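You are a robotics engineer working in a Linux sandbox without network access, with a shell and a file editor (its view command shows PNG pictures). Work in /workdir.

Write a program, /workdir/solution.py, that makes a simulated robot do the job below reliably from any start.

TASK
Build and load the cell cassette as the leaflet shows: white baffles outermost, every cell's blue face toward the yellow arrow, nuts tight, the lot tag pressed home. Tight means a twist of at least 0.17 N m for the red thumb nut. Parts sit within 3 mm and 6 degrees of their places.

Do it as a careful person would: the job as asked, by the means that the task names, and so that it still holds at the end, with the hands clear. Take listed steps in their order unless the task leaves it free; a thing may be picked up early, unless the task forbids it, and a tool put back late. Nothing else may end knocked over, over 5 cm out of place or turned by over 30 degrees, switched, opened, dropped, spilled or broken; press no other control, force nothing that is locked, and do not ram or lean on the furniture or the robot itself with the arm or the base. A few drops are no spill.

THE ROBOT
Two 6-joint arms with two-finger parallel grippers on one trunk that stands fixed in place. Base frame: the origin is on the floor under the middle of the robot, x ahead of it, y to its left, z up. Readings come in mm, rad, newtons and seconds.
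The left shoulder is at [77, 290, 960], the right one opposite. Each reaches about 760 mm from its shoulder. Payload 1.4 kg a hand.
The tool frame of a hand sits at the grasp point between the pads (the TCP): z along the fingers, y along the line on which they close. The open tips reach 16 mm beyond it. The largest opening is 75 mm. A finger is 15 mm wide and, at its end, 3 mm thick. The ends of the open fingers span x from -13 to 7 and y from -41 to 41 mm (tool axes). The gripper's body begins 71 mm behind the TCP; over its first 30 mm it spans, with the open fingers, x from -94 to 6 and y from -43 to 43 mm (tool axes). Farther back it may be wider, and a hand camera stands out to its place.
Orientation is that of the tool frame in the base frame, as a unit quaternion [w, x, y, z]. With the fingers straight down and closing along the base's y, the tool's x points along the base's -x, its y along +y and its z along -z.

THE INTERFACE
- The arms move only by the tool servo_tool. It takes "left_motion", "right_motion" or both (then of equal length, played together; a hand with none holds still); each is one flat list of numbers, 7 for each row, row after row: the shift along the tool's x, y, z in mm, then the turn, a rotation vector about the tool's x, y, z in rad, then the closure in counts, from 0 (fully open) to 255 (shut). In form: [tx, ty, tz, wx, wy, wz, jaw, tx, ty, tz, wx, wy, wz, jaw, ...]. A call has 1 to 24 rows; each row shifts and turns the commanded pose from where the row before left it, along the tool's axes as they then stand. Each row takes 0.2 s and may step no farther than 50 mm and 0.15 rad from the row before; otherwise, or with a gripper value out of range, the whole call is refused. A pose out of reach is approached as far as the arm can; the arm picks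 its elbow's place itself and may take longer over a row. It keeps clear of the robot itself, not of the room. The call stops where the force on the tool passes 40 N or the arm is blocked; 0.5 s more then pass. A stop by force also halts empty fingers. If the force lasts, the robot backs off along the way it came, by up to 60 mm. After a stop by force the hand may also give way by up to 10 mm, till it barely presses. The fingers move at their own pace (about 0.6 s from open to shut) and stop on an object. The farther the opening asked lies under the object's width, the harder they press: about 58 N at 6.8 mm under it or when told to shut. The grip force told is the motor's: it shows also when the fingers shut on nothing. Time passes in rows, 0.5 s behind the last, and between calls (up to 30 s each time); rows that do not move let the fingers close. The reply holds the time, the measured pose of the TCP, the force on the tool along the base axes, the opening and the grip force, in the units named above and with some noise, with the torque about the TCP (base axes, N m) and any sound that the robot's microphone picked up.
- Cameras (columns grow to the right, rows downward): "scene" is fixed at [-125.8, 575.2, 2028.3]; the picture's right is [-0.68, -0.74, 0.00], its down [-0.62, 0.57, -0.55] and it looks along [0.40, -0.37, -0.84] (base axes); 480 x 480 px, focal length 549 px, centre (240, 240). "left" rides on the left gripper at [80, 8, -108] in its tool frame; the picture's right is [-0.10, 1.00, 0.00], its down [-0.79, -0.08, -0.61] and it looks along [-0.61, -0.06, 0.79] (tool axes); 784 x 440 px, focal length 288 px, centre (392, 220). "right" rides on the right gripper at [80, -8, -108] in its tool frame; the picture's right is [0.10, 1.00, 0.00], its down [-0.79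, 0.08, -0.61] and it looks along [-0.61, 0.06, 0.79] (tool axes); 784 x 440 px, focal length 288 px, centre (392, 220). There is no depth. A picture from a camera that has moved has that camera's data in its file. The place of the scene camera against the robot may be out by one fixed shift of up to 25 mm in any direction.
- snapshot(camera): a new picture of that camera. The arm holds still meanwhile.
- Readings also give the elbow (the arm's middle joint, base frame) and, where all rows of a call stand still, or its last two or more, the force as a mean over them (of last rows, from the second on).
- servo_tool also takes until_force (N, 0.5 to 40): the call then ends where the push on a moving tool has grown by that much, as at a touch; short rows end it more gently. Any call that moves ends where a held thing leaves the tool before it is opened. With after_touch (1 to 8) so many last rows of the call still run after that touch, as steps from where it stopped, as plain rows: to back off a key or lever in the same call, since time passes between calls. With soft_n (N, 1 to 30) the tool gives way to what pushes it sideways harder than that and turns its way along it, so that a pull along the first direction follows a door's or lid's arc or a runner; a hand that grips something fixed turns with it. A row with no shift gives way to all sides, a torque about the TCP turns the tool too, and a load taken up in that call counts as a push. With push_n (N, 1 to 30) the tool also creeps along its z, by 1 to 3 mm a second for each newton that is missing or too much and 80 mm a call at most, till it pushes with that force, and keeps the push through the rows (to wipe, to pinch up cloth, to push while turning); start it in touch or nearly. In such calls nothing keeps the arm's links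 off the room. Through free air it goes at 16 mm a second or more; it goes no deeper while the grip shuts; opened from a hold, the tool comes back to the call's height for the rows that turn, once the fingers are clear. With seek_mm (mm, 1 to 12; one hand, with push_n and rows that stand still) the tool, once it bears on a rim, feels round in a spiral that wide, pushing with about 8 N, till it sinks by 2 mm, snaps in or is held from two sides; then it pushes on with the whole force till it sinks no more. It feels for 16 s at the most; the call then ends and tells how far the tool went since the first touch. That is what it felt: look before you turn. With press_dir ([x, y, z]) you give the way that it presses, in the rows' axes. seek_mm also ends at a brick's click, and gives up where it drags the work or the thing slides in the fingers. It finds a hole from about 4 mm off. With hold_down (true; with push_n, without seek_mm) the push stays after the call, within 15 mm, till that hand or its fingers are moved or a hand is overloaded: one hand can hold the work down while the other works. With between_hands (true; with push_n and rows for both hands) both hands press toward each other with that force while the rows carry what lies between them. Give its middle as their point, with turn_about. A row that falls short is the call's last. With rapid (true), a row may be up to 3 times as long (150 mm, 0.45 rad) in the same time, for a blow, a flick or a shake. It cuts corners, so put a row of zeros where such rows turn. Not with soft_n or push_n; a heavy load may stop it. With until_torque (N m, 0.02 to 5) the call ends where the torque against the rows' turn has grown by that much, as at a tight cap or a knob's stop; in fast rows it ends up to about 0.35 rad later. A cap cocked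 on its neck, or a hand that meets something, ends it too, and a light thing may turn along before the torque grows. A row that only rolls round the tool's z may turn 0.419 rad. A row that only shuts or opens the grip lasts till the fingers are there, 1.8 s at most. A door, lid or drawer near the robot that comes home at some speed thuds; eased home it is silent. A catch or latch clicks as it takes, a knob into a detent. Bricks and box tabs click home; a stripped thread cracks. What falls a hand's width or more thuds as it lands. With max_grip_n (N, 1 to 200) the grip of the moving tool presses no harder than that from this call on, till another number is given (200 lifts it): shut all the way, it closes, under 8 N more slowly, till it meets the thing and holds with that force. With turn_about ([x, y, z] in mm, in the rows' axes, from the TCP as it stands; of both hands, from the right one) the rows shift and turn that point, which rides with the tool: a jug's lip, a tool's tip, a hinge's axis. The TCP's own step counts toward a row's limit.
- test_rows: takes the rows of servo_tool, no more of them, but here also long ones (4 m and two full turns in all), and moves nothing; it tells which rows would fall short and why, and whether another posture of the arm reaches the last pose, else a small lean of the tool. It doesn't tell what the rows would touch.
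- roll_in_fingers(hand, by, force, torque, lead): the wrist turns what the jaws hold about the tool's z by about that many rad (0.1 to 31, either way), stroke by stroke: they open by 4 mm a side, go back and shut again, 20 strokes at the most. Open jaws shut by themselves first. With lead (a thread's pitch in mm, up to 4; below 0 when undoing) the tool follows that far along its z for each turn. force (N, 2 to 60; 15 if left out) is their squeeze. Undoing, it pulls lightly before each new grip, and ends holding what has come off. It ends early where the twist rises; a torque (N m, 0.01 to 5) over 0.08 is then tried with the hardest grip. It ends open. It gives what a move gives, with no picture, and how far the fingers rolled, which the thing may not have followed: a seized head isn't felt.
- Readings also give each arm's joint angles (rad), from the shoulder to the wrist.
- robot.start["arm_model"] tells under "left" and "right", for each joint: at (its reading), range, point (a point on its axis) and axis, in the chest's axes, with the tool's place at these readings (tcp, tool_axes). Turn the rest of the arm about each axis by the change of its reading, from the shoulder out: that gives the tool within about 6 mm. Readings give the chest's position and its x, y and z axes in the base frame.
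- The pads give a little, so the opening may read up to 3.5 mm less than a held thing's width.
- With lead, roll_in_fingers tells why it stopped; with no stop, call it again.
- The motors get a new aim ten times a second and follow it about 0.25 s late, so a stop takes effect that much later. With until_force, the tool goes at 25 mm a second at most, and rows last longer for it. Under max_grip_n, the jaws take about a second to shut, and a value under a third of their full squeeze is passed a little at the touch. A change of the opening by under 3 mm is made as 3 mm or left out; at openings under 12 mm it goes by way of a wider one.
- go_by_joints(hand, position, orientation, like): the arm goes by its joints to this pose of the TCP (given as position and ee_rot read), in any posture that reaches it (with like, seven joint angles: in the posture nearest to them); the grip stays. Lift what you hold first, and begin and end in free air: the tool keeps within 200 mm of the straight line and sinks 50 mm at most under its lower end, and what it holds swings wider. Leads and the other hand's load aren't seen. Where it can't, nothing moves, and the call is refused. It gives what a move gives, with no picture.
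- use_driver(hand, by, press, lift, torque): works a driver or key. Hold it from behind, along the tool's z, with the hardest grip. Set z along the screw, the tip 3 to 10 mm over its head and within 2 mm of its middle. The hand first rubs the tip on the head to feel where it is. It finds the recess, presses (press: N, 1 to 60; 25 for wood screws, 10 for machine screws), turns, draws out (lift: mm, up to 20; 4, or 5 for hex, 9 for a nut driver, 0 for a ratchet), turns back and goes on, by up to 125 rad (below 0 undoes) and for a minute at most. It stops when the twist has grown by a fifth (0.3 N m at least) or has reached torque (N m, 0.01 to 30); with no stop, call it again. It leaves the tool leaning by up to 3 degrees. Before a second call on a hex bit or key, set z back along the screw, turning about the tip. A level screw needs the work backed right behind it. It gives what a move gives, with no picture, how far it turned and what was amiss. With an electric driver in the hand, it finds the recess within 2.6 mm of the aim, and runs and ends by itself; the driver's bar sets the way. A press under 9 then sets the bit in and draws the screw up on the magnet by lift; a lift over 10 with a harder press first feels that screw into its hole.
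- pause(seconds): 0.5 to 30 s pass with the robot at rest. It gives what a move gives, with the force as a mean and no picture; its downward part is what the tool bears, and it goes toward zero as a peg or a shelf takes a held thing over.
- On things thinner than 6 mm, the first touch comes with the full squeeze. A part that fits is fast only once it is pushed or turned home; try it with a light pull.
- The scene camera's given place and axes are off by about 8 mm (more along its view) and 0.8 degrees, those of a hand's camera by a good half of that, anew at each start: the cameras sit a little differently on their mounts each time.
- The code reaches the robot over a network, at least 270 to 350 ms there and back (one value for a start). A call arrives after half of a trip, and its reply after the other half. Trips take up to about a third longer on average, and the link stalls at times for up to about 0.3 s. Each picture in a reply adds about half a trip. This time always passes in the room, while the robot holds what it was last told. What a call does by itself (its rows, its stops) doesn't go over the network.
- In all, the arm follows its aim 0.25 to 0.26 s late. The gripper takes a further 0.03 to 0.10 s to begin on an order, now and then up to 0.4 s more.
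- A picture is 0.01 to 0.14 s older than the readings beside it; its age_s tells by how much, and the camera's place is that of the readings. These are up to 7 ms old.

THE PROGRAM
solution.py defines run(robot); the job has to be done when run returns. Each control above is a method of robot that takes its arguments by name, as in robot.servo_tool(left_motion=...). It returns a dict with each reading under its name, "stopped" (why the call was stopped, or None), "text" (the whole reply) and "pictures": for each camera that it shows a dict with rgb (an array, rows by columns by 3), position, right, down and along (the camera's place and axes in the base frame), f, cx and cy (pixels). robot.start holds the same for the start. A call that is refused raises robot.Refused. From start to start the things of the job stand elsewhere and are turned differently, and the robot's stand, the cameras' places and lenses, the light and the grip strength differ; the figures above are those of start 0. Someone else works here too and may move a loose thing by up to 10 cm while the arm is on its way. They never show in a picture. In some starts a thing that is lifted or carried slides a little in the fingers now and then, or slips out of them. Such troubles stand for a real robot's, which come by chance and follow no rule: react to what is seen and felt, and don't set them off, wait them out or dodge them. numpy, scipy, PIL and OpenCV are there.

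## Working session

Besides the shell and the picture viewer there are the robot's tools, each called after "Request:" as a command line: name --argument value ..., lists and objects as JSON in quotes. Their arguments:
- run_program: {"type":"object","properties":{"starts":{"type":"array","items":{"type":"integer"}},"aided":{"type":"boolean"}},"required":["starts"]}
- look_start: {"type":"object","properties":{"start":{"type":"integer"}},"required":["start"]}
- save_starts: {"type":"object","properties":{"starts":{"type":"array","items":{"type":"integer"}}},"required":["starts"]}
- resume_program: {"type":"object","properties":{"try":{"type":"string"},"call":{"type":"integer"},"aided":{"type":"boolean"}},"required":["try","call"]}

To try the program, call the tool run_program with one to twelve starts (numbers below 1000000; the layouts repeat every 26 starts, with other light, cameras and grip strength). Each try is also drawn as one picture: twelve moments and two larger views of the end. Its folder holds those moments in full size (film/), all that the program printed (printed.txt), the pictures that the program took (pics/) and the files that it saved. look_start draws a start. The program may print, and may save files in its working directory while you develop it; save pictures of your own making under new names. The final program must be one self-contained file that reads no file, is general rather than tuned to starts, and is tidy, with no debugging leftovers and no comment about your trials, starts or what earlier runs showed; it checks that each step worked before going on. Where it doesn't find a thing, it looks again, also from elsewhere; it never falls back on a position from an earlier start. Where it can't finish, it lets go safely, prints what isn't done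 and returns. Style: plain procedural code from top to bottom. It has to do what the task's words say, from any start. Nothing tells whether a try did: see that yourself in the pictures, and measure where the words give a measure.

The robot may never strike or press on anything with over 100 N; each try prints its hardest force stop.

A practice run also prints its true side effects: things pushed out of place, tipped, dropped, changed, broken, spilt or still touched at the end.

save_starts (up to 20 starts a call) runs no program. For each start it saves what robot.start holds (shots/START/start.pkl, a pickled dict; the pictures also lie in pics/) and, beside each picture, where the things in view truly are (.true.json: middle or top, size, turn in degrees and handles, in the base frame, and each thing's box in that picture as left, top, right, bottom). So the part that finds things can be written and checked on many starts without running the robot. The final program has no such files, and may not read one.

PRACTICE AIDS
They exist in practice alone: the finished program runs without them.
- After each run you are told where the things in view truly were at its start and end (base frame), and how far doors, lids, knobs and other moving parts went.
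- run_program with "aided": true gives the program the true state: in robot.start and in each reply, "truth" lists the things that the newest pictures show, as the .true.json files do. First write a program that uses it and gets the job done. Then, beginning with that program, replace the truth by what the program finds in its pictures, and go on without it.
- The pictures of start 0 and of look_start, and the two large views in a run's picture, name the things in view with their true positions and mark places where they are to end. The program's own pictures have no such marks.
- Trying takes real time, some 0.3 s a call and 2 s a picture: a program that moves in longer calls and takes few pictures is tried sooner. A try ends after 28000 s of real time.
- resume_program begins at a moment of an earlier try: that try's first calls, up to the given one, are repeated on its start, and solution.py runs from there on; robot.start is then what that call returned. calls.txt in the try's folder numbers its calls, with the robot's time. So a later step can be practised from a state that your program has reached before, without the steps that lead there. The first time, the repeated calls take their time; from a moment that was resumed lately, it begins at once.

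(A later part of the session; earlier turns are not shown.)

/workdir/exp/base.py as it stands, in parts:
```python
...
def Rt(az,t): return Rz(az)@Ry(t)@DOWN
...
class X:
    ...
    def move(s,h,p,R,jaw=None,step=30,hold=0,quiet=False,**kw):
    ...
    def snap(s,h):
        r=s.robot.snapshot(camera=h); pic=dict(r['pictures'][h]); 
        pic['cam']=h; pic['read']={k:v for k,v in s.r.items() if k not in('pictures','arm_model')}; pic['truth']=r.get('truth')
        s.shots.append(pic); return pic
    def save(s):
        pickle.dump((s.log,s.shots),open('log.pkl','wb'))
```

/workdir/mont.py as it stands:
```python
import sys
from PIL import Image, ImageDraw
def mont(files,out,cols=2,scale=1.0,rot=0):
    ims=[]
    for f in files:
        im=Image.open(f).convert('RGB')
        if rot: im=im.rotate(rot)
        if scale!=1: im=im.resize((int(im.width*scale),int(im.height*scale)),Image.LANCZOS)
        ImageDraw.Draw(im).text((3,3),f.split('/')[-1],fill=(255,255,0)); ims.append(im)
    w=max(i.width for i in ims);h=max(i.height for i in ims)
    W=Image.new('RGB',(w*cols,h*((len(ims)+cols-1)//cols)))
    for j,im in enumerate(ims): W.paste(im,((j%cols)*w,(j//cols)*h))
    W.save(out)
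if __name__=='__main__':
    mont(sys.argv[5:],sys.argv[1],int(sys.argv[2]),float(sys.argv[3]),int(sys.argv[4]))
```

```bash
cd /workdir && head -112 runs/006_start0/printed.txt | cut -c1-110 | awk '{$1=$1};1' | sed 's/\] \[[^]]*\] \[/] [/'
```

```text
(array([450., 150., 900.]), array([[-0.925, 0.174, 0.337],
[ 0.163, 0.985, -0.059],
[-0.342, 0. , -0.94 ]]))
l [450. 150. 900.] err [ 0.3 -3. 7.1] [-0.5 -0.4 -0.1] None 1.9 F [0.9, -0.9, 0.7] w 75.0 0.1
joint 0
60.0 [ 54. -6. -10. 7. -2. 6.] [1.5, -1.2, 0.5] 3.1
40.0 [44. -6. -4. 3. -4. 2.] [1.4, -1.6, 1.0] 4.2
30.0 [35. -8. -4. 3. -2. 2.] [1.5, -0.8, -0.5] 5.2
20.0 [25. -8. -3. 3. -2. 2.] [0.2, -0.2, 0.1] 6.3
10.0 [16. -8. -3. 3. -2. -0.] [0.2, 0.7, -0.5] 7.4
0.0 [ 5. -8. -1. 3. -2. -0.] [-0.7, -1.4, 0.0] 8.5
-5.0 [ 0. -10. -1. 3. -2. -0.] [0.4, -0.9, -0.4] 9.7
-10.0 [ -5. -10. -1. 3. -2. -0.] [-0.1, -0.1, 0.2] 10.7
-15.0 [-10. -10. 1. 1. -2. -1.] [-0.2, -1.2, 0.5] 11.8
-20.0 [-17. -10. 1. 1. -2. -1.] [-0.7, -0.4, -0.3] 12.9
-15.0 [-14. -10. -1. 3. -2. -0.] [-0.6, 0.3, 0.4] 14.0
-10.0 [-12. -8. -1. 3. -2. -0.] [-0.1, 1.3, 0.6] 15.1
-5.0 [-10. -8. -1. 3. -2. -0.] [-0.4, 0.6, -0.5] 16.2
0.0 [-7. -8. -1. 3. -2. -0.] [0.2, -0.4, 0.2] 17.2
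5.0 [-1. -8. -1. 3. -2. -0.] [0.3, 0.4, -0.2] 18.3
10.0 [ 2. -8. -1. 3. -2. -0.] [-0.9, 0.3, 0.2] 19.4
15.0 [ 7. -8. -3. 3. -2. -0.] [0.8, 0.1, 0.5] 20.5
20.0 [14. -6. -3. 3. -2. -0.] [0.8, -0.3, 0.5] 21.5
25.0 [19. -6. -3. 3. -2. 2.] [-0.4, 0.8, 0.8] 22.6
30.0 [23. -6. -3. 3. -2. 2.] [1.0, -0.4, 0.5] 23.7
0.0 [ 5. -8. -1. 3. -2. -0.] [-1.8, 0.6, -0.6] 24.7
joint 1
60.0 [ 2. 46. 4. -2. -2. -0.] [-0.6, 0.7, 0.3] 25.8
40.0 [ 2. 44. 3. -0. 0. -1.] [1.5, -0.2, 0.6] 26.9
30.0 [ 0. 44. 3. 3. -2. -1.] [1.2, -1.4, 0.0] 28.0
20.0 [ 0. 32. 1. 3. -2. -1.] [1.2, 0.6, -0.4] 29.1
10.0 [ 2. 30. 1. 5. 0. -1.] [0.1, 1.3, 0.1] 30.2
0.0 [ 0. 17. -1. 5. 0. -1.] [1.8, -0.6, -0.2] 31.2
-5.0 [ 0. 15. -1. 5. 0. -1.] [0.4, -0.7, -1.0] 32.3
-10.0 [ 0. 6. -1. 3. 0. -1.] [0.0, -0.4, -0.6] 33.5
-15.0 [ 0. 3. -3. 3. 0. -1.] [0.1, -1.0, 0.0] 34.5
-20.0 [ 2. -3. -3. 5. 0. -1.] [0.5, -0.2, -0.5] 35.6
-15.0 [ 0. -3. -3. 3. 0. -1.] [1.6, -0.4, 0.1] 36.6
-10.0 [ 2. -3. 3. -2. 0. -1.] [0.6, -0.7, -0.5] 37.7
-5.0 [ 0. -3. 3. -2. 0. -1.] [0.0, 0.8, -0.1] 38.8
0.0 [ 0. -3. 4. -4. 0. -1.] [1.2, -0.4, 0.0] 39.8
5.0 [ 2. -3. 4. -2. 0. -1.] [0.1, 0.6, -0.3] 40.9
10.0 [ 0. -1. 4. -4. 0. -1.] [-0.5, -0.2, -0.2] 42.0
15.0 [ 0. 3. 6. -0. -2. -1.] [-1.3, 0.4, 0.3] 43.0
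20.0 [ 0. 8. 6. -2. -2. -1.] [-0.8, 1.5, 0.3] 44.1
25.0 [ 0. 13. 6. -2. 0. -1.] [-1.6, 0.6, -1.0] 45.2
30.0 [ 0. 15. 6. -4. 0. -1.] [0.2, 0.2, 0.2] 46.2
0.0 [ 2. 13. 4. -0. 2. -1.] [1.3, -0.6, -0.5] 47.3
joint 2
60.0 [ 2. 13. 53. 1. 0. -1.] [-0.6, 0.0, -1.1] 48.4
40.0 [ 0. 13. 52. -0. 0. -1.] [-1.4, -0.2, -0.6] 49.4
30.0 [-1. 11. 41. -0. -2. -1.] [0.4, 0.2, -0.9] 50.5
20.0 [-1. 11. 34. -0. -2. -1.] [-0.4, -0.4, -0.6] 51.6
10.0 [ 0. 10. 22. -0. 0. -1.] [-1.1, 0.6, -0.7] 52.6
0.0 [-1. 10. 18. -2. 0. -1.] [-1.0, -0.5, -0.7] 53.7
-5.0 [-1. 10. 8. -2. 0. -3.] [0.3, 0.0, 0.1] 54.8
-10.0 [-1. 10. 1. -0. 0. -3.] [-1.7, 0.9, -0.3] 55.9
-15.0 [ 0. 10. -3. -0. 2. -3.] [-0.7, 0.5, -0.5] 56.9
-20.0 [ 2. 8. -15. 1. 2. -3.] [1.0, 0.5, -0.2] 58.0
-15.0 [ -1. 8. -13. -0. 0. -3.] [0.4, 0.2, -0.5] 59.0
-10.0 [ -1. 10. -10. -4. 0. -3.] [1.0, -0.3, 1.6] 60.1
-5.0 [-1. 8. -6. -4. 0. -3.] [1.2, -0.3, -0.3] 61.2
0.0 [-1. 10. -3. -4. 0. -3.] [-0.9, 0.5, -0.2] 62.3
5.0 [-1. 10. 4. -4. 0. -1.] [1.3, 0.0, -0.6] 63.3
10.0 [ 0. 10. 10. -4. 0. -1.] [0.0, -0.4, 0.7] 64.4
15.0 [-1. 8. 15. -4. 0. -1.] [1.0, -0.2, -0.1] 65.5
20.0 [-1. 8. 20. -4. 0. -1.] [0.5, -0.3, 0.4] 66.6
25.0 [ 0. 8. 25. -4. 0. -1.] [0.9, 0.4, 0.7] 67.8
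30.0 [-1. 8. 31. -4. 0. -1.] [0.8, 0.2, 0.6] 68.9
0.0 [ 2. 8. 10. 1. 2. -1.] [0.6, 0.0, -0.9] 70.2
joint 3
60.0 [-1. 6. 10. 47. -2. -1.] [0.5, -0.6, -0.4] 71.3
40.0 [-1. 8. 10. 45. -2. -1.] [-0.3, -0.4, -0.2] 72.3
30.0 [ 0. 8. 10. 36. -2. -1.] [-1.2, 0.2, -0.3] 73.4
20.0 [ 0. 6. 10. 22. 0. -1.] [1.1, -0.3, -1.3] 74.5
10.0 [-1. 8. 10. 10. 0. -1.] [-0.1, -0.2, 0.1] 75.6
0.0 [-1. 6. 10. 1. 0. -1.] [0.8, 0.4, -0.5] 76.6
-5.0 [-1. 8. 10. 1. 0. -3.] [-0.8, -0.9, -0.9] 77.7
-10.0 [-1. 8. 10. -9. 0. -3.] [0.5, -0.9, -0.1] 78.8
-15.0 [-1. 8. 10. -9. 0. -3.] [-0.2, -0.4, -1.6] 79.8
-20.0 [ -1. 6. 10. -19. 0. -3.] [1.2, -0.9, 0.6] 80.9
-15.0 [ -3. 6. 10. -19. 0. -3.] [-0.5, -1.0, -0.2] 82.0
-10.0 [ -1. 6. 8. -19. 0. -3.] [1.5, -0.4, -0.6] 83.0
-5.0 [ 0. 6. 8. -11. 0. -1.] [0.5, -0.7, -0.8] 84.1
0.0 [ -3. 6. 8. -11. 0. -3.] [-0.6, 0.4, -0.4] 85.1
5.0 [-1. 6. 8. -7. 0. -1.] [0.9, -0.1, 0.1] 86.2
10.0 [-1. 6. 10. -2. 0. -1.] [-0.6, 1.0, -0.3] 87.2
15.0 [ 0. 6. 8. 5. 0. -1.] [0.4, -0.5, -0.3] 88.3
20.0 [-1. 6. 8. 10. 0. -1.] [0.1, -0.6, -1.1] 89.4
25.0 [-1. 6. 8. 12. 0. -1.] [-0.4, -0.2, 0.1] 90.5
30.0 [-1. 4. 10. 12. 0. -1.] [1.8, -1.2, 0.5] 91.6
0.0 [ 0. 6. 10. 3. 0. -1.] [-0.5, -0.2, -0.3] 92.7
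joint 4
60.0 [-1. 6. 8. 3. 50. -3.] [0.2, -0.8, 0.3] 93.8
40.0 [-3. 6. 10. 1. 43. -1.] [1.5, -0.4, -0.2] 94.8
30.0 [-1. 6. 10. -0. 37. -1.] [-0.5, 0.9, -0.6] 95.9
20.0 [-1. 6. 10. -0. 31. -1.] [-0.2, 0.5, 0.3] 97.0
10.0 [ 0. 6. 10. -0. 19. -1.] [-0.6, 0.0, -0.1] 98.1
0.0 [-1. 4. 10. -2. 7. -1.] [0.4, 0.8, 0.1] 99.2
-5.0 [-3. 4. 10. -2. 0. -1.] [0.7, 0.4, 0.2] 100.3
-10.0 [ 0. 4. 10. -2. 2. -0.] [0.0, 0.5, 0.3] 101.4
-15.0 [-1. 4. 10. -4. -5. -0.] [1.2, 0.1, 0.0] 102.4
-20.0 [ 0. 4. 10. -4. -14. -3.] [-0.3, 0.7, -0.9] 103.7
-15.0 [ -1. 4. 10. -4. -14. -3.] [0.3, 0.5, -0.5] 104.8
-10.0 [ -1. 4. 10. -4. -12. -3.] [0.1, -0.2, -0.9] 105.8
-5.0 [ -1. 4. 10. -4. -12. -3.] [0.2, 0.1, 0.5] 106.9
0.0 [ -3. 4. 10. -4. -12. -1.] [0.2, 0.2, -0.2] 108.0
5.0 [-1. 4. 8. -0. 0. -1.] [-0.6, 1.0, 0.5] 109.0
10.0 [-3. 4. 8. -0. -2. -3.] [-0.1, 0.1, 0.0] 110.1
15.0 [-1. 4. 8. -2. 7. -1.] [0.8, -0.3, -0.1] 111.2
20.0 [-1. 4. 8. -2. 7. -1.] [0.8, -0.4, -0.2] 112.2
25.0 [-1. 4. 8. -0. 17. -1.] [-0.3, 0.5, 0.0] 113.3
```

```bash
cd /workdir && cat > exp/e2.py <<'EOF'
def run(robot):
    x=X(robot); h='left'
    def tr(tag):
        p=x.snap('scene')
        print(tag,[(t['name'][:6],t['centre'],t['yaw'],t['tilt']) for t in p['truth'] if not t['name'].startswith('half')])
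    # calibration / geometry views
    for p,az,t in (([430,200,900],0,-5),([430,100,900],-20,-5),([400,100,880],30,-10),([440,200,800],-60,-10),([450,120,800],-20,-10),([520,130,800],-20,-20),([470,20,870],-30,-15),([470,20,870],40,-15),([420,230,870],-90,-5),([400,300,800],0,-5),([470,270,790],0,-5),([580,250,790],0,-20),([340,360,800],0,-5),([340,360,860],60,-5),([440,400,870],80,-5),([440,300,870],80,-5)):
        if x.cmd[h][0][2]<865 or p[2]<865:
            c=x.cmd[h]; x.move(h,[c[0][0],c[0][1],880],c[1],quiet=True); x.move(h,[p[0],p[1],880],Rt(az,t),quiet=True)
        x.move(h,p,Rt(az,t)); x.snap(h)
    R=Rt(-10,-12)
    x.move(h,[490,240,880],R,jaw=255); x.snap(h)
    x.move(h,[490,240,790],R); x.snap(h)
    r=x.move(h,[490,240,720],R,step=8,until_force=8); z=r[h+'_position'][2]
    x.snap(h)
    x.move(h,[490,240,z+3],R)
    tr('before')
    for y in (220,200,180,160,140): x.move(h,[490,y,z+3],R,step=8)
    tr('after')
    x.move(h,[490,160,z+3],R); x.move(h,[490,160,880],R)
    x.move(h,[450,330,880],R); x.move(h,[450,330,785],R)
    for y in (350,370,390,410): x.move(h,[450,y,785],R,step=8)
    tr('stand')
    x.move(h,[450,340,785],R); x.move(h,[450,340,900],R)
    h='right'
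    for p,az,t in (([400,-240,900],0,-5),([480,-240,880],0,-10),([450,-300,880],80,-5),([480,-220,870],80,-10),([450,-200,880],-80,-5),([330,-250,800],0,-5),([330,-320,790],0,-5),([380,-240,830],0,-5)):
        if x.cmd[h][0][2]<865 or p[2]<865:
            c=x.cmd[h]; x.move(h,[c[0][0],c[0][1],880],c[1],quiet=True); x.move(h,[p[0],p[1],880],Rt(az,t),quiet=True)
        x.move(h,p,Rt(az,t)); x.snap(h)
    R=Rt(0,-12)
    x.move(h,[500,-340,880],R,jaw=255); x.move(h,[500,-340,790],R)
    r=x.move(h,[500,-340,720],R,step=8,until_force=8); z=r[h+'_position'][2]
    x.move(h,[500,-340,z+2],R)
    for y in (-320,-300,-280,-260,-240): x.move(h,[500,y,z+2],R,step=8)
    tr('rack')
    x.move(h,[500,-330,z+3],R); x.move(h,[500,-330,900],R)
    x.save()
EOF
cat exp/base.py exp/e2.py > solution.py
```

```text
(no output)
```

Request:
run_program --starts '[0]' --aided true

```text
start 0: the program ran to its end; ended at 165 s after 111 calls; force stops 0; side effects: none; picture: runs/007_start0/film.png
truly, at the start (base frame, mm): cassette base middle [483.0, 70.0, 790.0], turned -96.0 degrees; end plate middle [465.0, 427.0, 781.0], turned -92.0 degrees; side comb middle [423.0, 285.0, 747.0], turned 8.0 degrees; end plate middle [463.0, 373.0, 781.0], turned -92.0 degrees; side comb middle [532.0, 502.0, 747.0], turned -168.0 degrees; baffle plate middle [587.0, -232.0, 780.0], turned -89.0 degrees; half-cut solar cell middle [433.0, -236.0, 780.0], turned -89.0 degrees; half-cut solar cell middle [455.0, -235.0, 780.0], turned -89.0 degrees; half-cut solar cell middle [477.0, -235.0, 780.0], turned -89.0 degrees; half-cut solar cell middle [499.0, -234.0, 780.0], turned -89.0 degrees; half-cut solar cell middle [521.0, -234.0, 780.0], turned -89.0 degrees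; half-cut solar cell middle [543.0, -233.0, 780.0], turned -89.0 degrees; half-cut solar cell middle [565.0, -233.0, 780.0], turned -89.0 degrees; baffle plate middle [609.0, -232.0, 780.0], turned -89.0 degrees; locking bar middle [285.0, -7.0, 745.0], turned -87.0 degrees; red thumb nut middle [323.0, -318.0, 747.0], turned -87.0 degrees
truly, at the end (base frame, mm): cassette base middle [483.0, 34.0, 790.0], turned -96.0 degrees; end plate middle [468.0, 449.0, 781.0], turned -99.0 degrees; side comb middle [423.0, 285.0, 747.0], turned 8.0 degrees; end plate middle [459.0, 396.0, 781.0], turned -99.0 degrees; side comb middle [532.0, 504.0, 747.0], turned -169.0 degrees; baffle plate middle [588.0, -207.0, 780.0], turned -94.0 degrees; half-cut solar cell middle [434.0, -196.0, 780.0], turned -94.0 degrees; half-cut solar cell middle [456.0, -198.0, 780.0], turned -94.0 degrees; half-cut solar cell middle [478.0, -199.0, 780.0], turned -94.0 degrees; half-cut solar cell middle [502.0, -177.0, 780.0], turned -94.0 degrees; half-cut solar cell middle [523.0, -188.0, 780.0], turned -94.0 degrees; half-cut solar cell middle [544.0, -183.0, 780.0], turned -94.0 degrees; half-cut solar cell middle [566.0, -206.0, 780.0], turned -94.0 degrees; baffle plate middle [610.0, -209.0, 780.0], turned -94.0 degrees; locking bar middle [285.0, -7.0, 745.0], turned -87.0 degrees; red thumb nut middle [323.0, -318.0, 747.0], turned -87.0 degrees

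r [ 400. -240.  900.] err [-3.6 -1.3  1.9] [0.1 0.5 0.3] None 114.0 F [-2.7, -0.3, -0.3] w 75.0 0.0
r [ 480. -240.  880.] err [-4.2  2.3  3.9] [ 0.2  0.2 -0.1] None 116.0 F [-2.5, -0.1, -0.3] w 75.0 0.1
r [ 450. -300.  880.] err [ 2.4  1.5 -3.5] [-0.4  0.  -0.5] None 120.0 F [2.4, 1.1, -0.7] w 75.0 0.1
r [ 480. -220.  870.] err [-0.7 -4.2  2.5] [-0.6 -0.5  0. ] None 122.0 F [-2.8, 0.3, -0.8] w 75.0 0.0
r [ 450. -200.  880.] err [ 1.4  1.1 -4. ] [0.3 0.2 0.4] None 128.2 F [2.4, 1.0, -0.5] w 75.0 0.1
r [ 330. -250.  800.] err [ 4.3 -0.7  5.1] [-0.2 -0.6 -0.8] None 134.5 F [-0.8, -0.1, 1.4] w 75.0 0.1
r [ 330. -320.  790.] err [ 2.9 -0.3  4.3] [-0.5 -0.8 -0. ] None 139.5 F [-0.1, -0.2, 0.9] w 75.0 0.0
r [ 380. -240.  830.] err [2.6 1.  4.8] [ 0.4 -0.8  0.2] None 144.5 F [0.2, -0.1, 0.4] w 75.0 0.0
r [ 500. -340.  880.] err [-1.5  1.2  2.2] [-0.3 -0.5 -0.5] None 147.1 F [-2.3, -0.2, -0.6] w 0.0 44.5
r [ 500. -340.  790.] err [4.3 0.  7.7] [-0.4 -0.9 -0.5] None 148.6 F [0.7, -0.2, 0.9] w 0.0 44.5
r [ 500. -340.  720.] err [ 4.8  0.2 37.7] [-0.4 -0.7 -0.4] stopped in row 8 (right hand): the force on the tool changed by as much as was asked; the commanded pose now lies on the row's line, as far along as the tool got 152.0 F [0.6, -0.3, 0.5] w 0.0 44.4
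r [ 500. -340.  760.] err [ 4.8  0.1 -1.7] [-0.3 -0.7 -0. ] None 153.1 F [2.4, 0.4, 0.7] w 0.0 44.3
r [ 500. -320.  760.] err [ 4.7 -9.4 -2. ] [-1.  -0.7  0. ] None 154.6 F [1.3, -1.8, 1.8] w 0.0 44.2
r [ 500. -300.  760.] err [  4.4 -10.8  -2.1] [-1.6 -0.6 -0.4] None 156.1 F [0.6, -2.4, 2.1] w 0.0 44.9
r [ 500. -280.  760.] err [  4.2 -22.8  -1.6] [-3.1 -0.8 -1.1] None 157.6 F [1.7, -5.1, -0.2] w 0.0 45.1
r [ 500. -260.  760.] err [  1.2 -22.4  -1.7] [-4.2 -0.3 -1. ] None 159.1 F [0.0, -2.2, 3.0] w 0.0 44.5
r [ 500. -240.  760.] err [ -1.2 -27.6  -0.8] [-4.   0.2 -1.3] None 160.6 F [-1.6, -5.6, 0.3] w 0.0 44.3
rack [('casset', [483.0, 34.0, 790.0], -96.0, 0), ('end pl', [468.0, 449.0, 781.0], -99.0, 0), ('side c', [423.0, 285.0, 747.0], 8.0, 0), ('end pl', [459.0, 396.0, 781.0], -99.0, 0), ('side c', [532.0, 504.0, 747.0], -169.0, 0), ('baffle', [588.0, -207.0, 780.0], -94.0, 0), ('baffle', [610.0, -209.0, 780.0], -94.0, 0), ('lockin', [285.0, -7.0, 745.0], -87.0, 0), ('red th', [323.0, -318.0, 747.0], -87.0, 0)]
r [ 500. -330.  761.] err [ 0.7  4.9 -2.9] [ 0.4  0.1 -0.1] None 162.8 F [0.7, -0.2, 1.5] w 0.0 44.2
r [ 500. -330.  900.] err [ -3.1   3.  -11.4] [ 0.4  1.2 -0.2] None 164.7 F [1.0, 0.0, 0.9] w 0.0 44.5
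```

```bash
cd /workdir && sed -n 17,45p runs/007_start0/printed.txt | cut -c1-200; ls runs/007_start0 runs/007_start0/pics | grep -v json | tr '\n' ' '
```

```text
l [490. 240. 880.] err [-2.   3.5  2.3] [ 0.2 -0.1  1. ] None 78.8 F [-1.8, 0.0, -0.1] w 0.0 38.9
l [490. 240. 790.] err [3.1 2.9 8.7] [ 0.2 -0.7  0.8] None 80.8 F [0.7, 0.7, 0.3] w 0.0 38.8
l [490. 240. 720.] err [ 4.   4.2 39.6] [ 0.3 -0.7  0.9] stopped in row 8 (left hand): the force on the tool changed by as much as was asked; the commanded pose now lies on the row's line, as far alon
l [490. 240. 763.] err [ 4.2  2.8 -2.2] [ 0.2 -0.7  0.7] None 86.5 F [2.4, 1.0, 0.9] w 0.0 38.9
before [('casset', [483.0, 70.0, 790.0], -96.0, 0), ('end pl', [465.0, 427.0, 781.0], -92.0, 0), ('side c', [423.0, 285.0, 747.0], 8.0, 0), ('end pl', [463.0, 373.0, 781.0], -92.0, 0), ('side c', [532
l [490. 220. 763.] err [-1.7  3.7 -2.6] [ 0.6 -0.   0. ] None 88.5 F [-2.9, 0.7, 0.4] w 0.0 38.2
l [490. 200. 763.] err [-1.1 10.7  0. ] [ 1.  -0.3  0.5] None 89.9 F [-0.8, 2.3, 0.8] w 0.0 38.0
l [490. 180. 763.] err [-0.1 22.8  1.7] [ 3.7 -0.2  0.9] None 91.4 F [-2.0, 4.5, 3.1] w 0.0 38.0
l [490. 160. 763.] err [ 2.8 27.9  4.9] [ 3.7 -0.4  1.7] None 92.9 F [-1.0, 6.0, 1.8] w 0.0 38.3
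l [490. 140. 763.] err [ 5.4 28.7  7.5] [ 3.5 -0.7  1.8] None 94.4 F [-1.1, 6.9, 3.3] w 0.0 38.0
after [('casset', [483.0, 34.0, 790.0], -96.0, 0), ('end pl', [465.0, 427.0, 781.0], -92.0, 0), ('side c', [423.0, 285.0, 747.0], 8.0, 0), ('end pl', [463.0, 373.0, 781.0], -92.0, 0), ('side c', [532.
l [490. 160. 763.] err [5.1 9.4 6.3] [ 2.7 -1.   0.4] None 96.0 F [3.0, 1.5, 2.4] w 0.0 38.4
l [490. 160. 880.] err [ -1.7   3.7 -11.3] [ 0.9  1.  -0.1] None 97.7 F [0.5, 0.1, -0.7] w 0.0 38.1
l [450. 330. 880.] err [-0.2 -2.  -4.7] [0.2 0.9 0.1] None 99.7 F [1.5, 0.3, -0.1] w 0.0 38.5
l [450. 330. 785.] err [ 3.4 -0.4  4.9] [ 0.3 -0.7  0.1] None 101.4 F [0.2, -0.4, 0.6] w 0.0 38.6
l [450. 350. 785.] err [ 0.  -1.8  1.4] [ 0.2 -0.4  0.1] None 102.9 F [-0.3, -0.9, -0.1] w 0.0 38.9
l [450. 370. 785.] err [-0.3 -6.7  1.1] [-0.4 -0.2 -0.2] None 104.4 F [-0.9, -2.2, 0.7] w 0.0 38.4
l [450. 390. 785.] err [ -1.4 -20.7   3.2] [-2.8  0.1 -0.6] None 105.8 F [-1.6, -5.0, 3.8] w 0.0 37.8
l [450. 410. 785.] err [ -2.5 -18.2   4.1] [-2.8  0.5 -0.5] None 107.3 F [-2.0, -4.2, 1.4] w 0.0 38.4
stand [('casset', [483.0, 33.0, 790.0], -96.0, 0), ('end pl', [468.0, 449.0, 781.0], -99.0, 0), ('side c', [423.0, 285.0, 747.0], 8.0, 0), ('end pl', [460.0, 399.0, 781.0], -99.0, 6), ('side c', [532.
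l [450. 340. 785.] err [-2.6  0.1 -5.7] [-0.6  1.  -0.1] None 109.4 F [0.8, 0.8, -1.0] w 0.0 37.7
l [450. 340. 900.] err [ -2.7  -1.4 -10.5] [-0.7  1.1 -0.1] None 111.1 F [-0.3, -0.5, -0.7] w 0.0 38.2
r [ 400. -240.  900.] err [-3.6 -1.3  1.9] [0.1 0.5 0.3] None 114.0 F [-2.7, -0.3, -0.3] w 75.0 0.0
r [ 480. -240.  880.] err [-4.2  2.3  3.9] [ 0.2  0.2 -0.1] None 116.0 F [-2.5, -0.1, -0.3] w 75.0 0.1
r [ 450. -300.  880.] err [ 2.4  1.5 -3.5] [-0.4  0.  -0.5] None 120.0 F [2.4, 1.1, -0.7] w 75.0 0.1
r [ 480. -220.  870.] err [-0.7 -4.2  2.5] [-0.6 -0.5  0. ] None 122.0 F [-2.8, 0.3, -0.8] w 75.0 0.0
r [ 450. -200.  880.] err [ 1.4  1.1 -4. ] [0.3 0.2 0.4] None 128.2 F [2.4, 1.0, -0.5] w 75.0 0.1
r [ 330. -250.  800.] err [ 4.3 -0.7  5.1] [-0.2 -0.6 -0.8] None 134.5 F [-0.8, -0.1, 1.4] w 75.0 0.1
r [ 330. -320.  790.] err [ 2.9 -0.3  4.3] [-0.5 -0.8 -0. ] None 139.5 F [-0.1, -0.2, 0.9] w 75.0 0.0
runs/007_start0: calls.txt film film.png log.pkl pics printed.txt solution.py  runs/007_start0/pics: 000_left.png 000_right.png 000_scene.png 002_left.png 004_left.png 007_left.png 012_left.png 017_left.png 022_left.png 026_left.png 029_left.png 032_left.png 037_left.png 042_left.png 047_left.png 052_left.png 057_left.png 062_left.png 064_left.png 067_left.png 069_left.png 072_left.png 074_scene.png 081_scene.png 092_scene.png 097_right.png 099_right.png 101_right.png 104_right.png 107_right.png 111_right.png 116_right.png 121_right.png 132_scene.png 
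```

```bash
cd /workdir && python3 mont.py v/m.png 2 1 180 runs/007_start0/pics/0{02,04,07,12,17,22,26,29}_left.png; python3 mont.py v/m2.png 2 1 180 runs/007_start0/pics/0{32,37,42,47,52,57,62,72}_left.png
```

```text
(no output)
```

View /workdir/v/m.png

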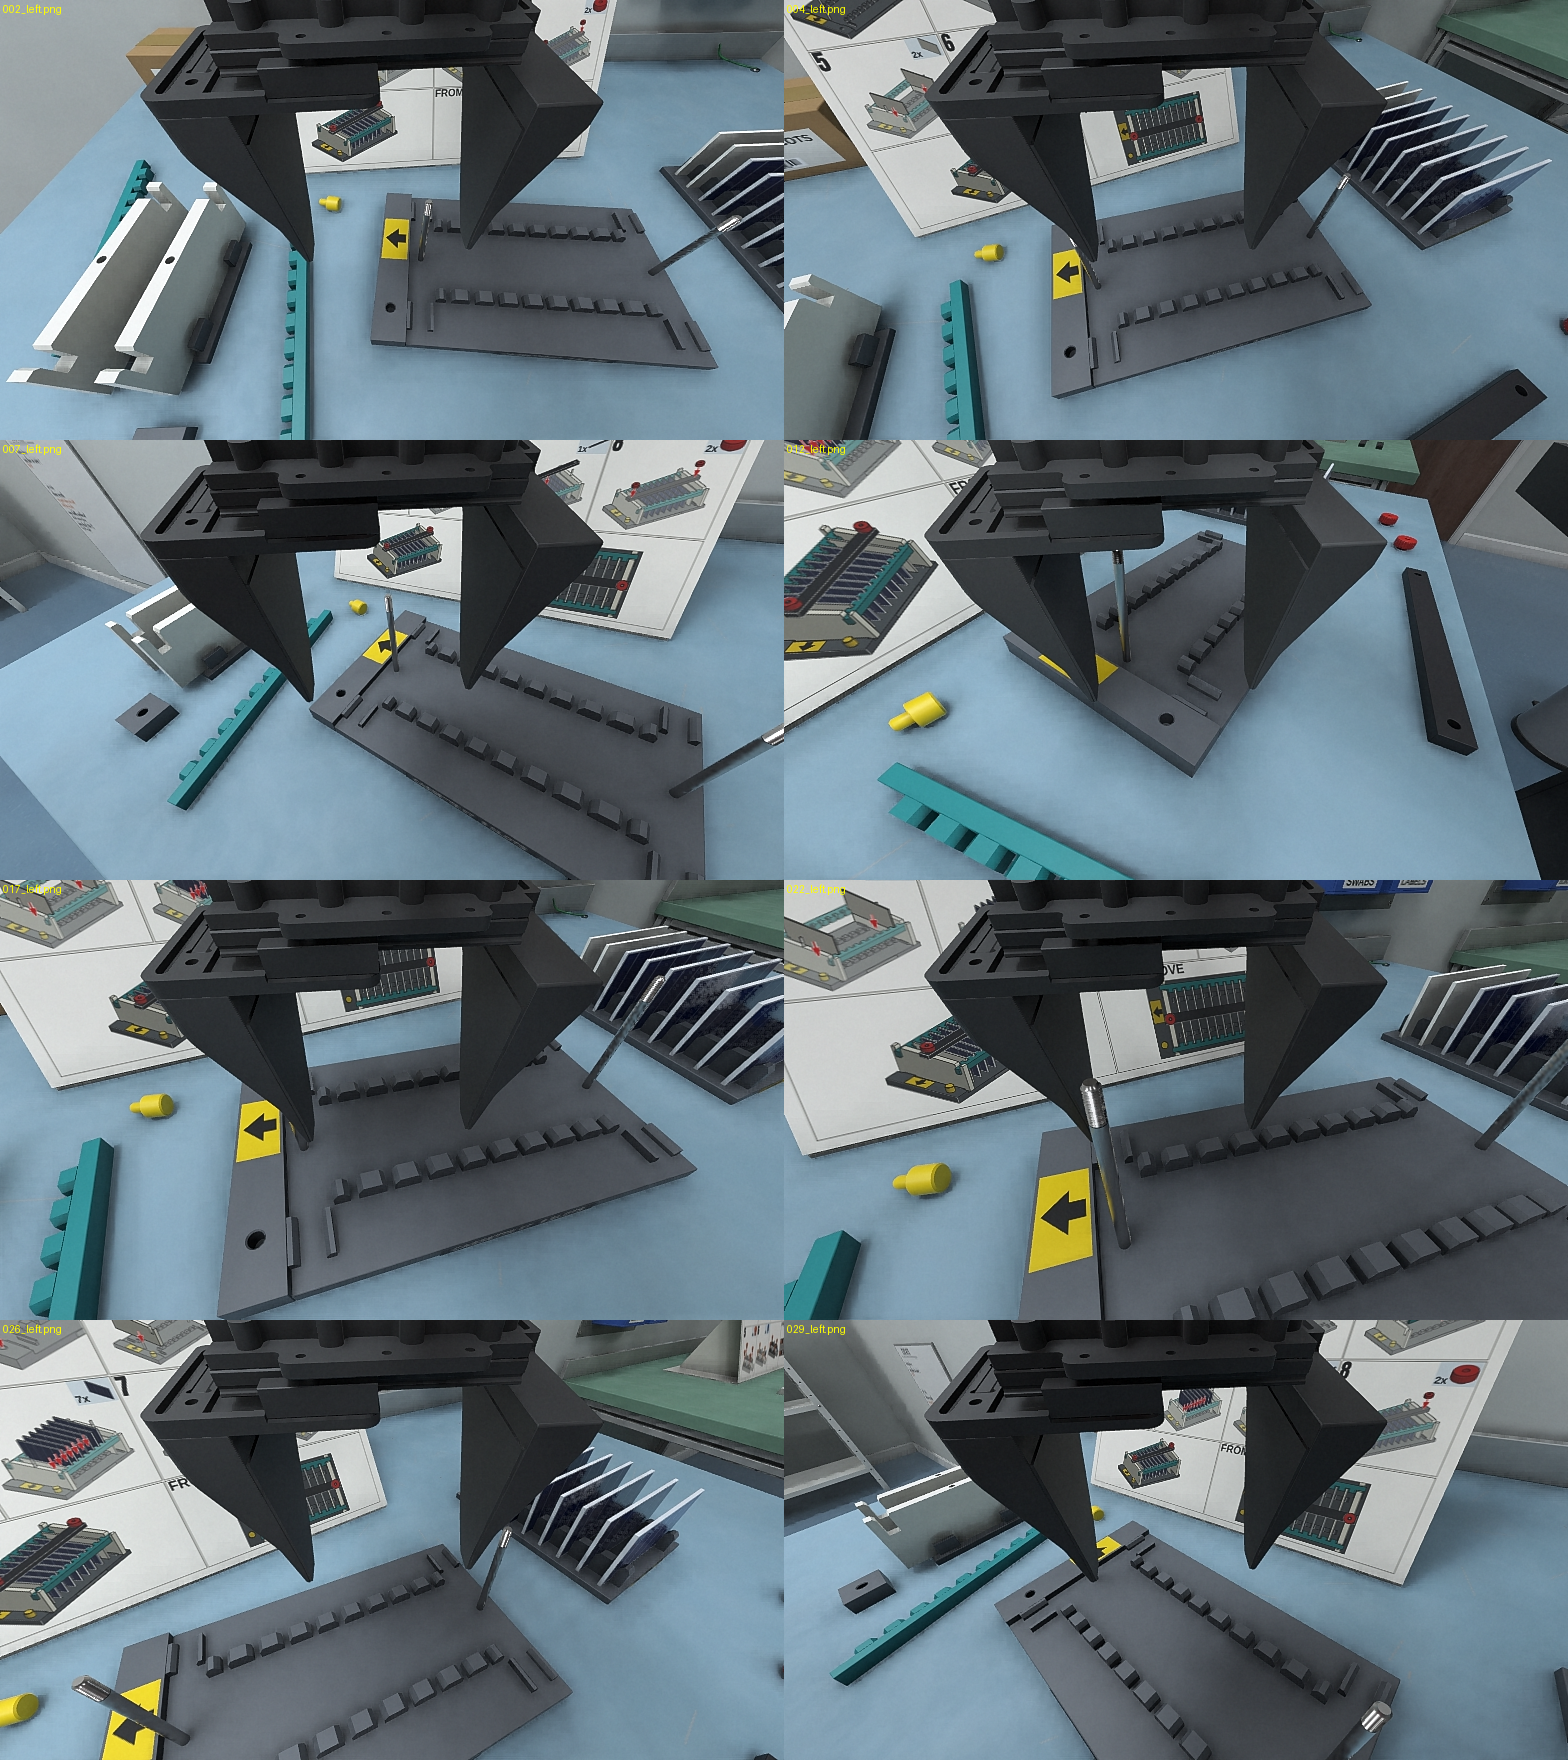

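View /workdir/v/m2.png

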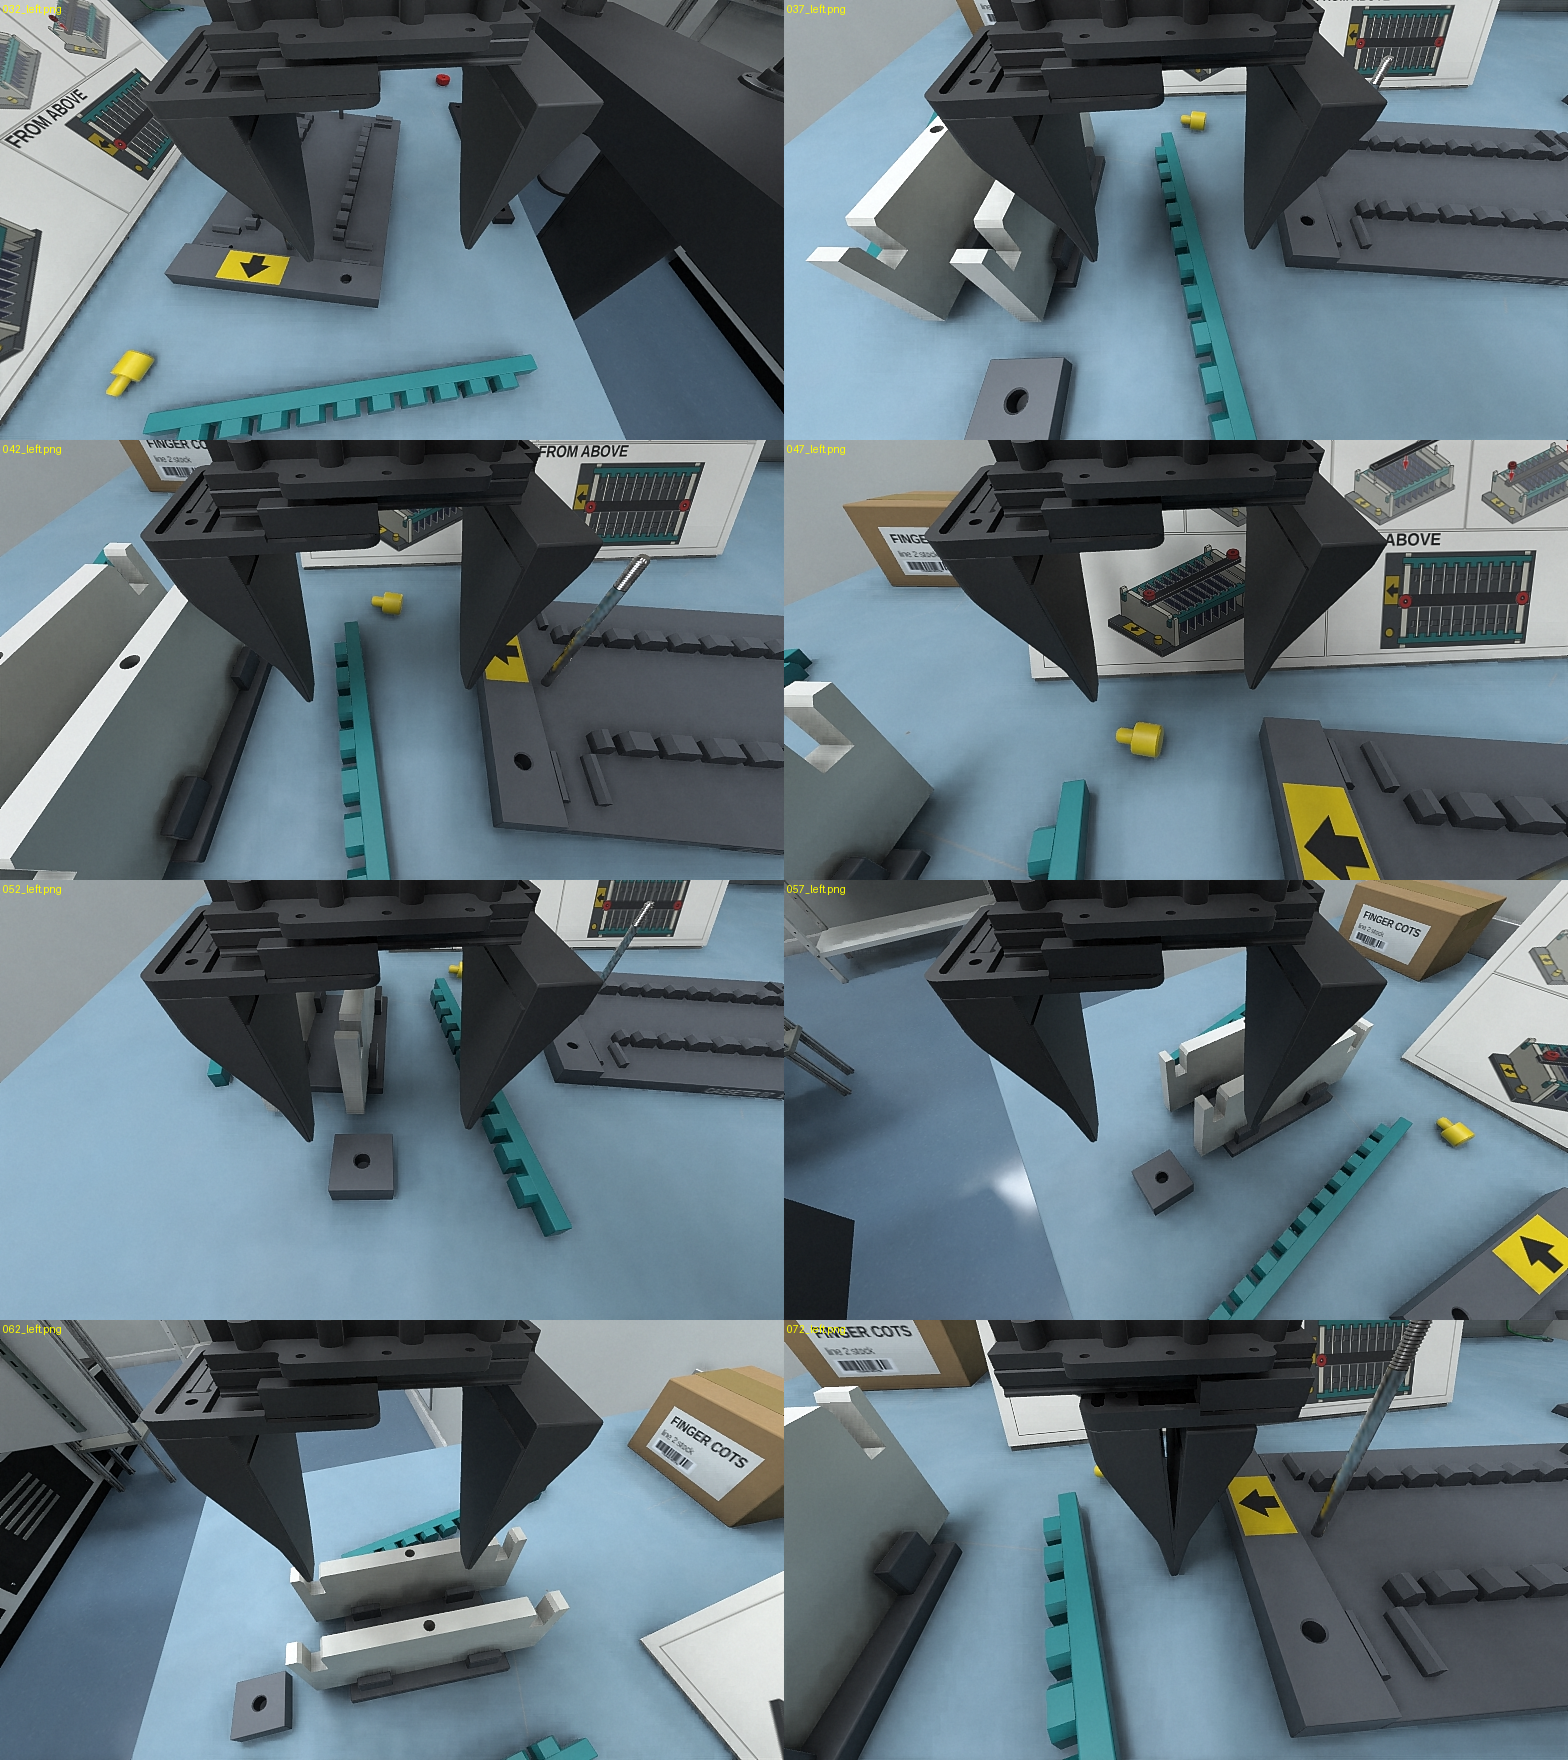

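```bash
cd /workdir && python3 mont.py v/m.png 2 1 180 runs/007_start0/pics/{097,099,101,104,107,111,116,121}_right.png
```

```text
(no output)
```

View /workdir/v/m.png

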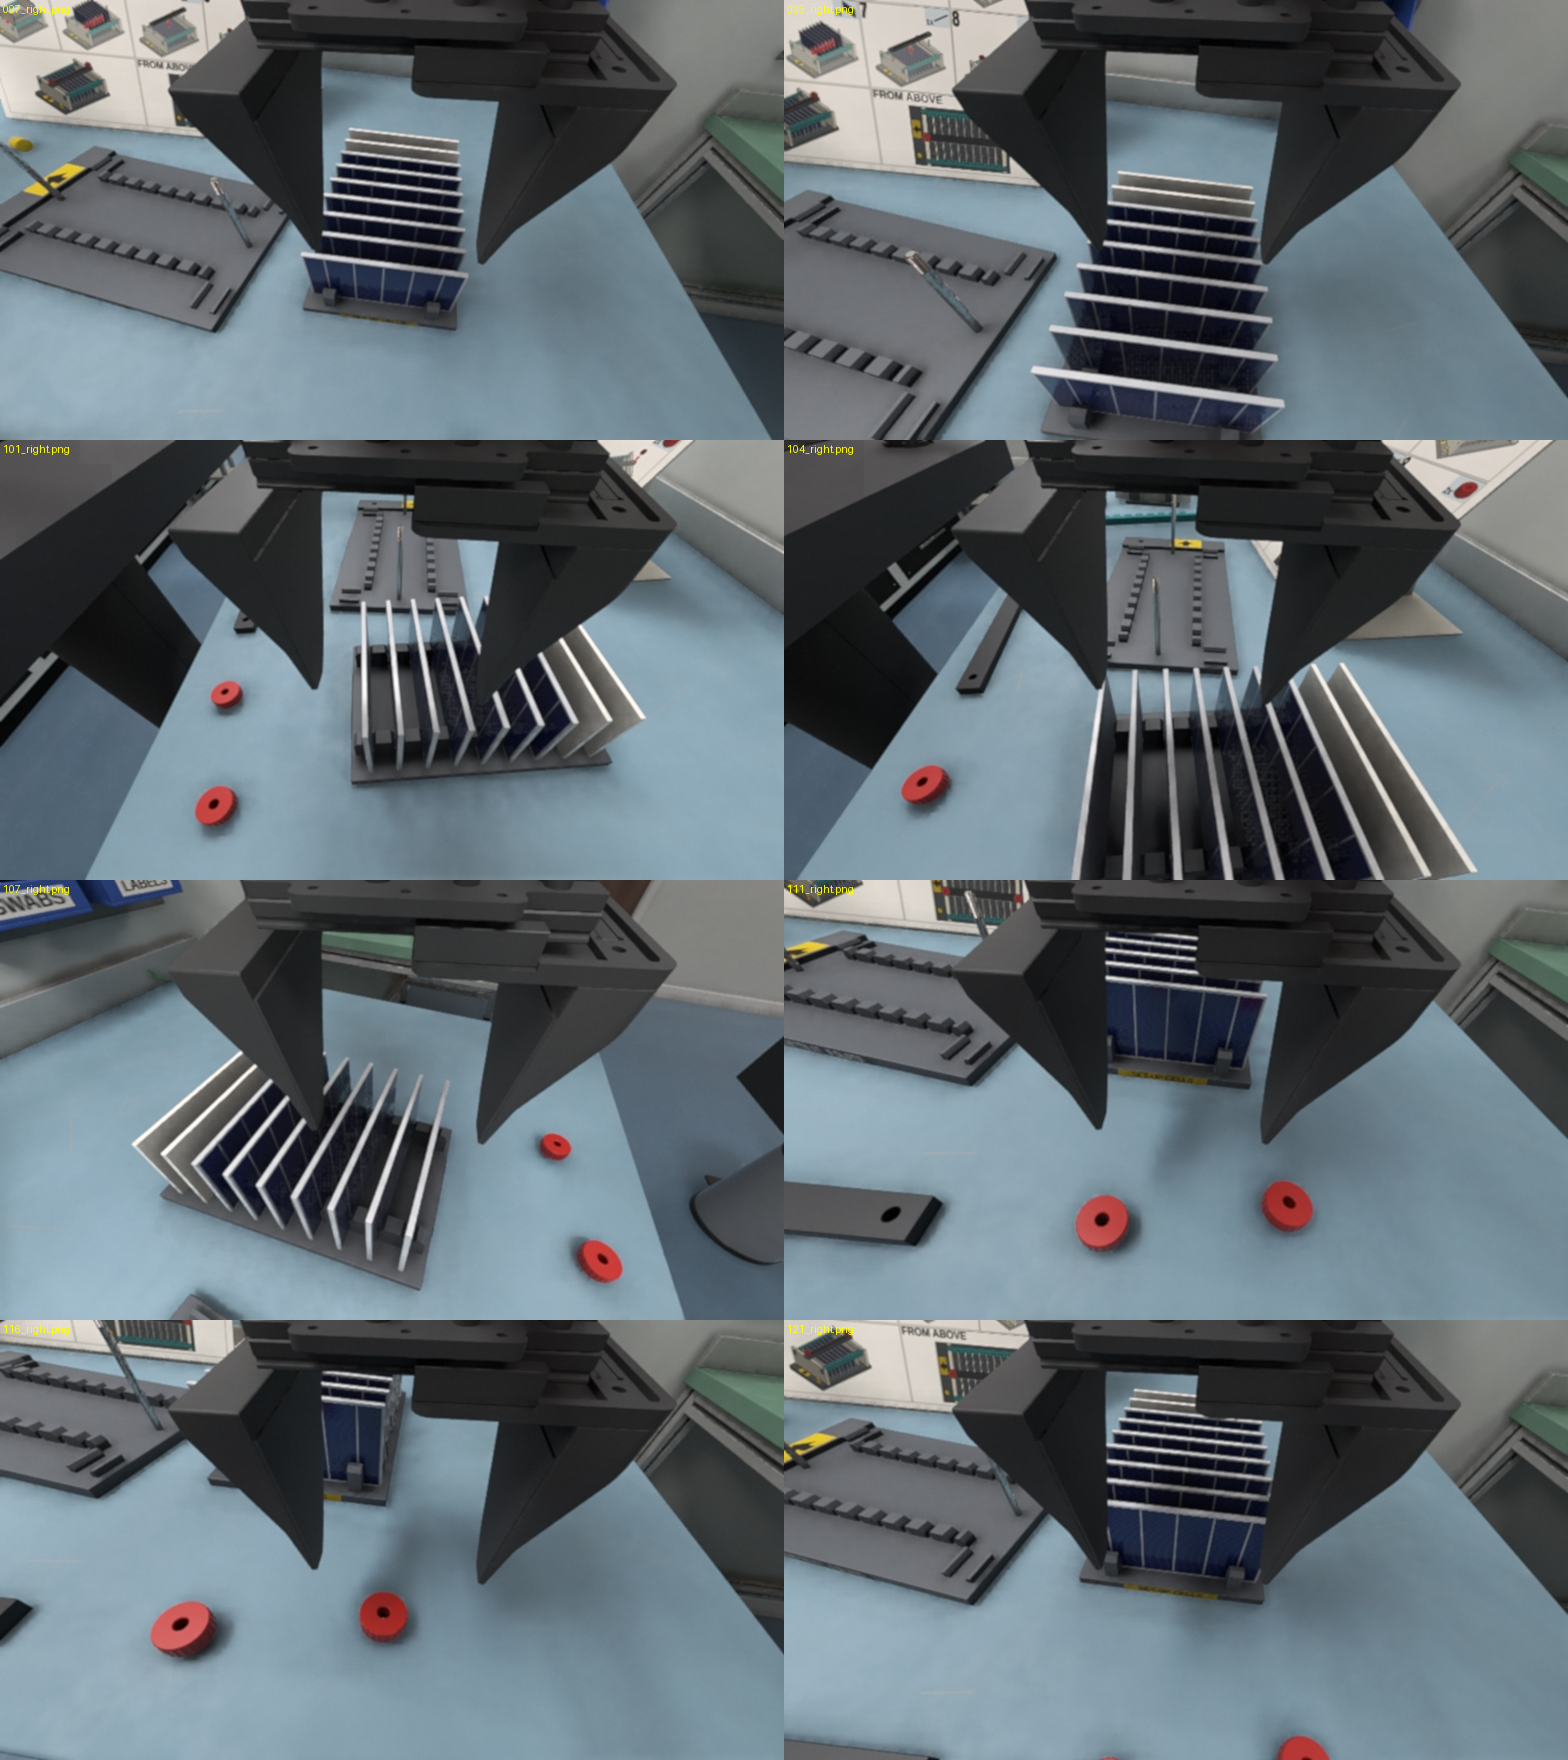

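```bash
cd /workdir && cat > crop.py <<'EOF'
import sys
from PIL import Image, ImageDraw, ImageOps
import numpy as np
def crops(specs,out,size=520,cols=3,gamma=1.0):
    W=Image.new('RGB',(size*cols,size*((len(specs)+cols-1)//cols)))
    for j,(f,cx,cy,r) in enumerate(specs):
        im=Image.open(f).convert('RGB').rotate(180).crop((cx-r,cy-r,cx+r,cy+r)).resize((size,size),Image.BICUBIC)
        im=ImageOps.autocontrast(im,cutoff=0.5,preserve_tone=True)
        W.paste(im,((j%cols)*size,(j//cols)*size))
    W.save(out)
EOF
python3 -c "
from crop import *
d='runs/007_start0/pics/'
crops([(d+'072_left.png',590,300,100),(d+'047_left.png',630,350,90),(d+'022_left.png',310,240,50),(d+'037_left.png',130,250,110),(d+'072_left.png',280,330,80),(d+'047_left.png',355,300,45),(d+'022_left.png',600,230,70),(d+'026_left.png',500,320,80),(d+'062_left.png',470,310,110)],'v/m.png')"
python3 - <<'EOF'
import json
for i in range(26):
    T={}
    for c in ['scene','left','right']:
        for t in json.load(open(f'/workdir/shots/{i}/pics/000_{c}.true.json'))['things']:
            if t['name'].startswith(('half','baffle')): T[tuple(t['centre'])]=t['yaw']
    print(set(T.values()),end=' ')
EOF
```

```text
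{-89.0} {-83.0} {-86.0} {-98.0} {-109.0} {-78.0} {-78.0} {-96.0} {-74.0} {-73.0} {-76.0} {-100.0} {-88.0} {-89.0} {-73.0} {-93.0} {-54.0} {-90.0} {-68.0} {-82.0} {-107.0} {-75.0} {-82.0} {-120.0} {-95.0} {-106.0} 
```

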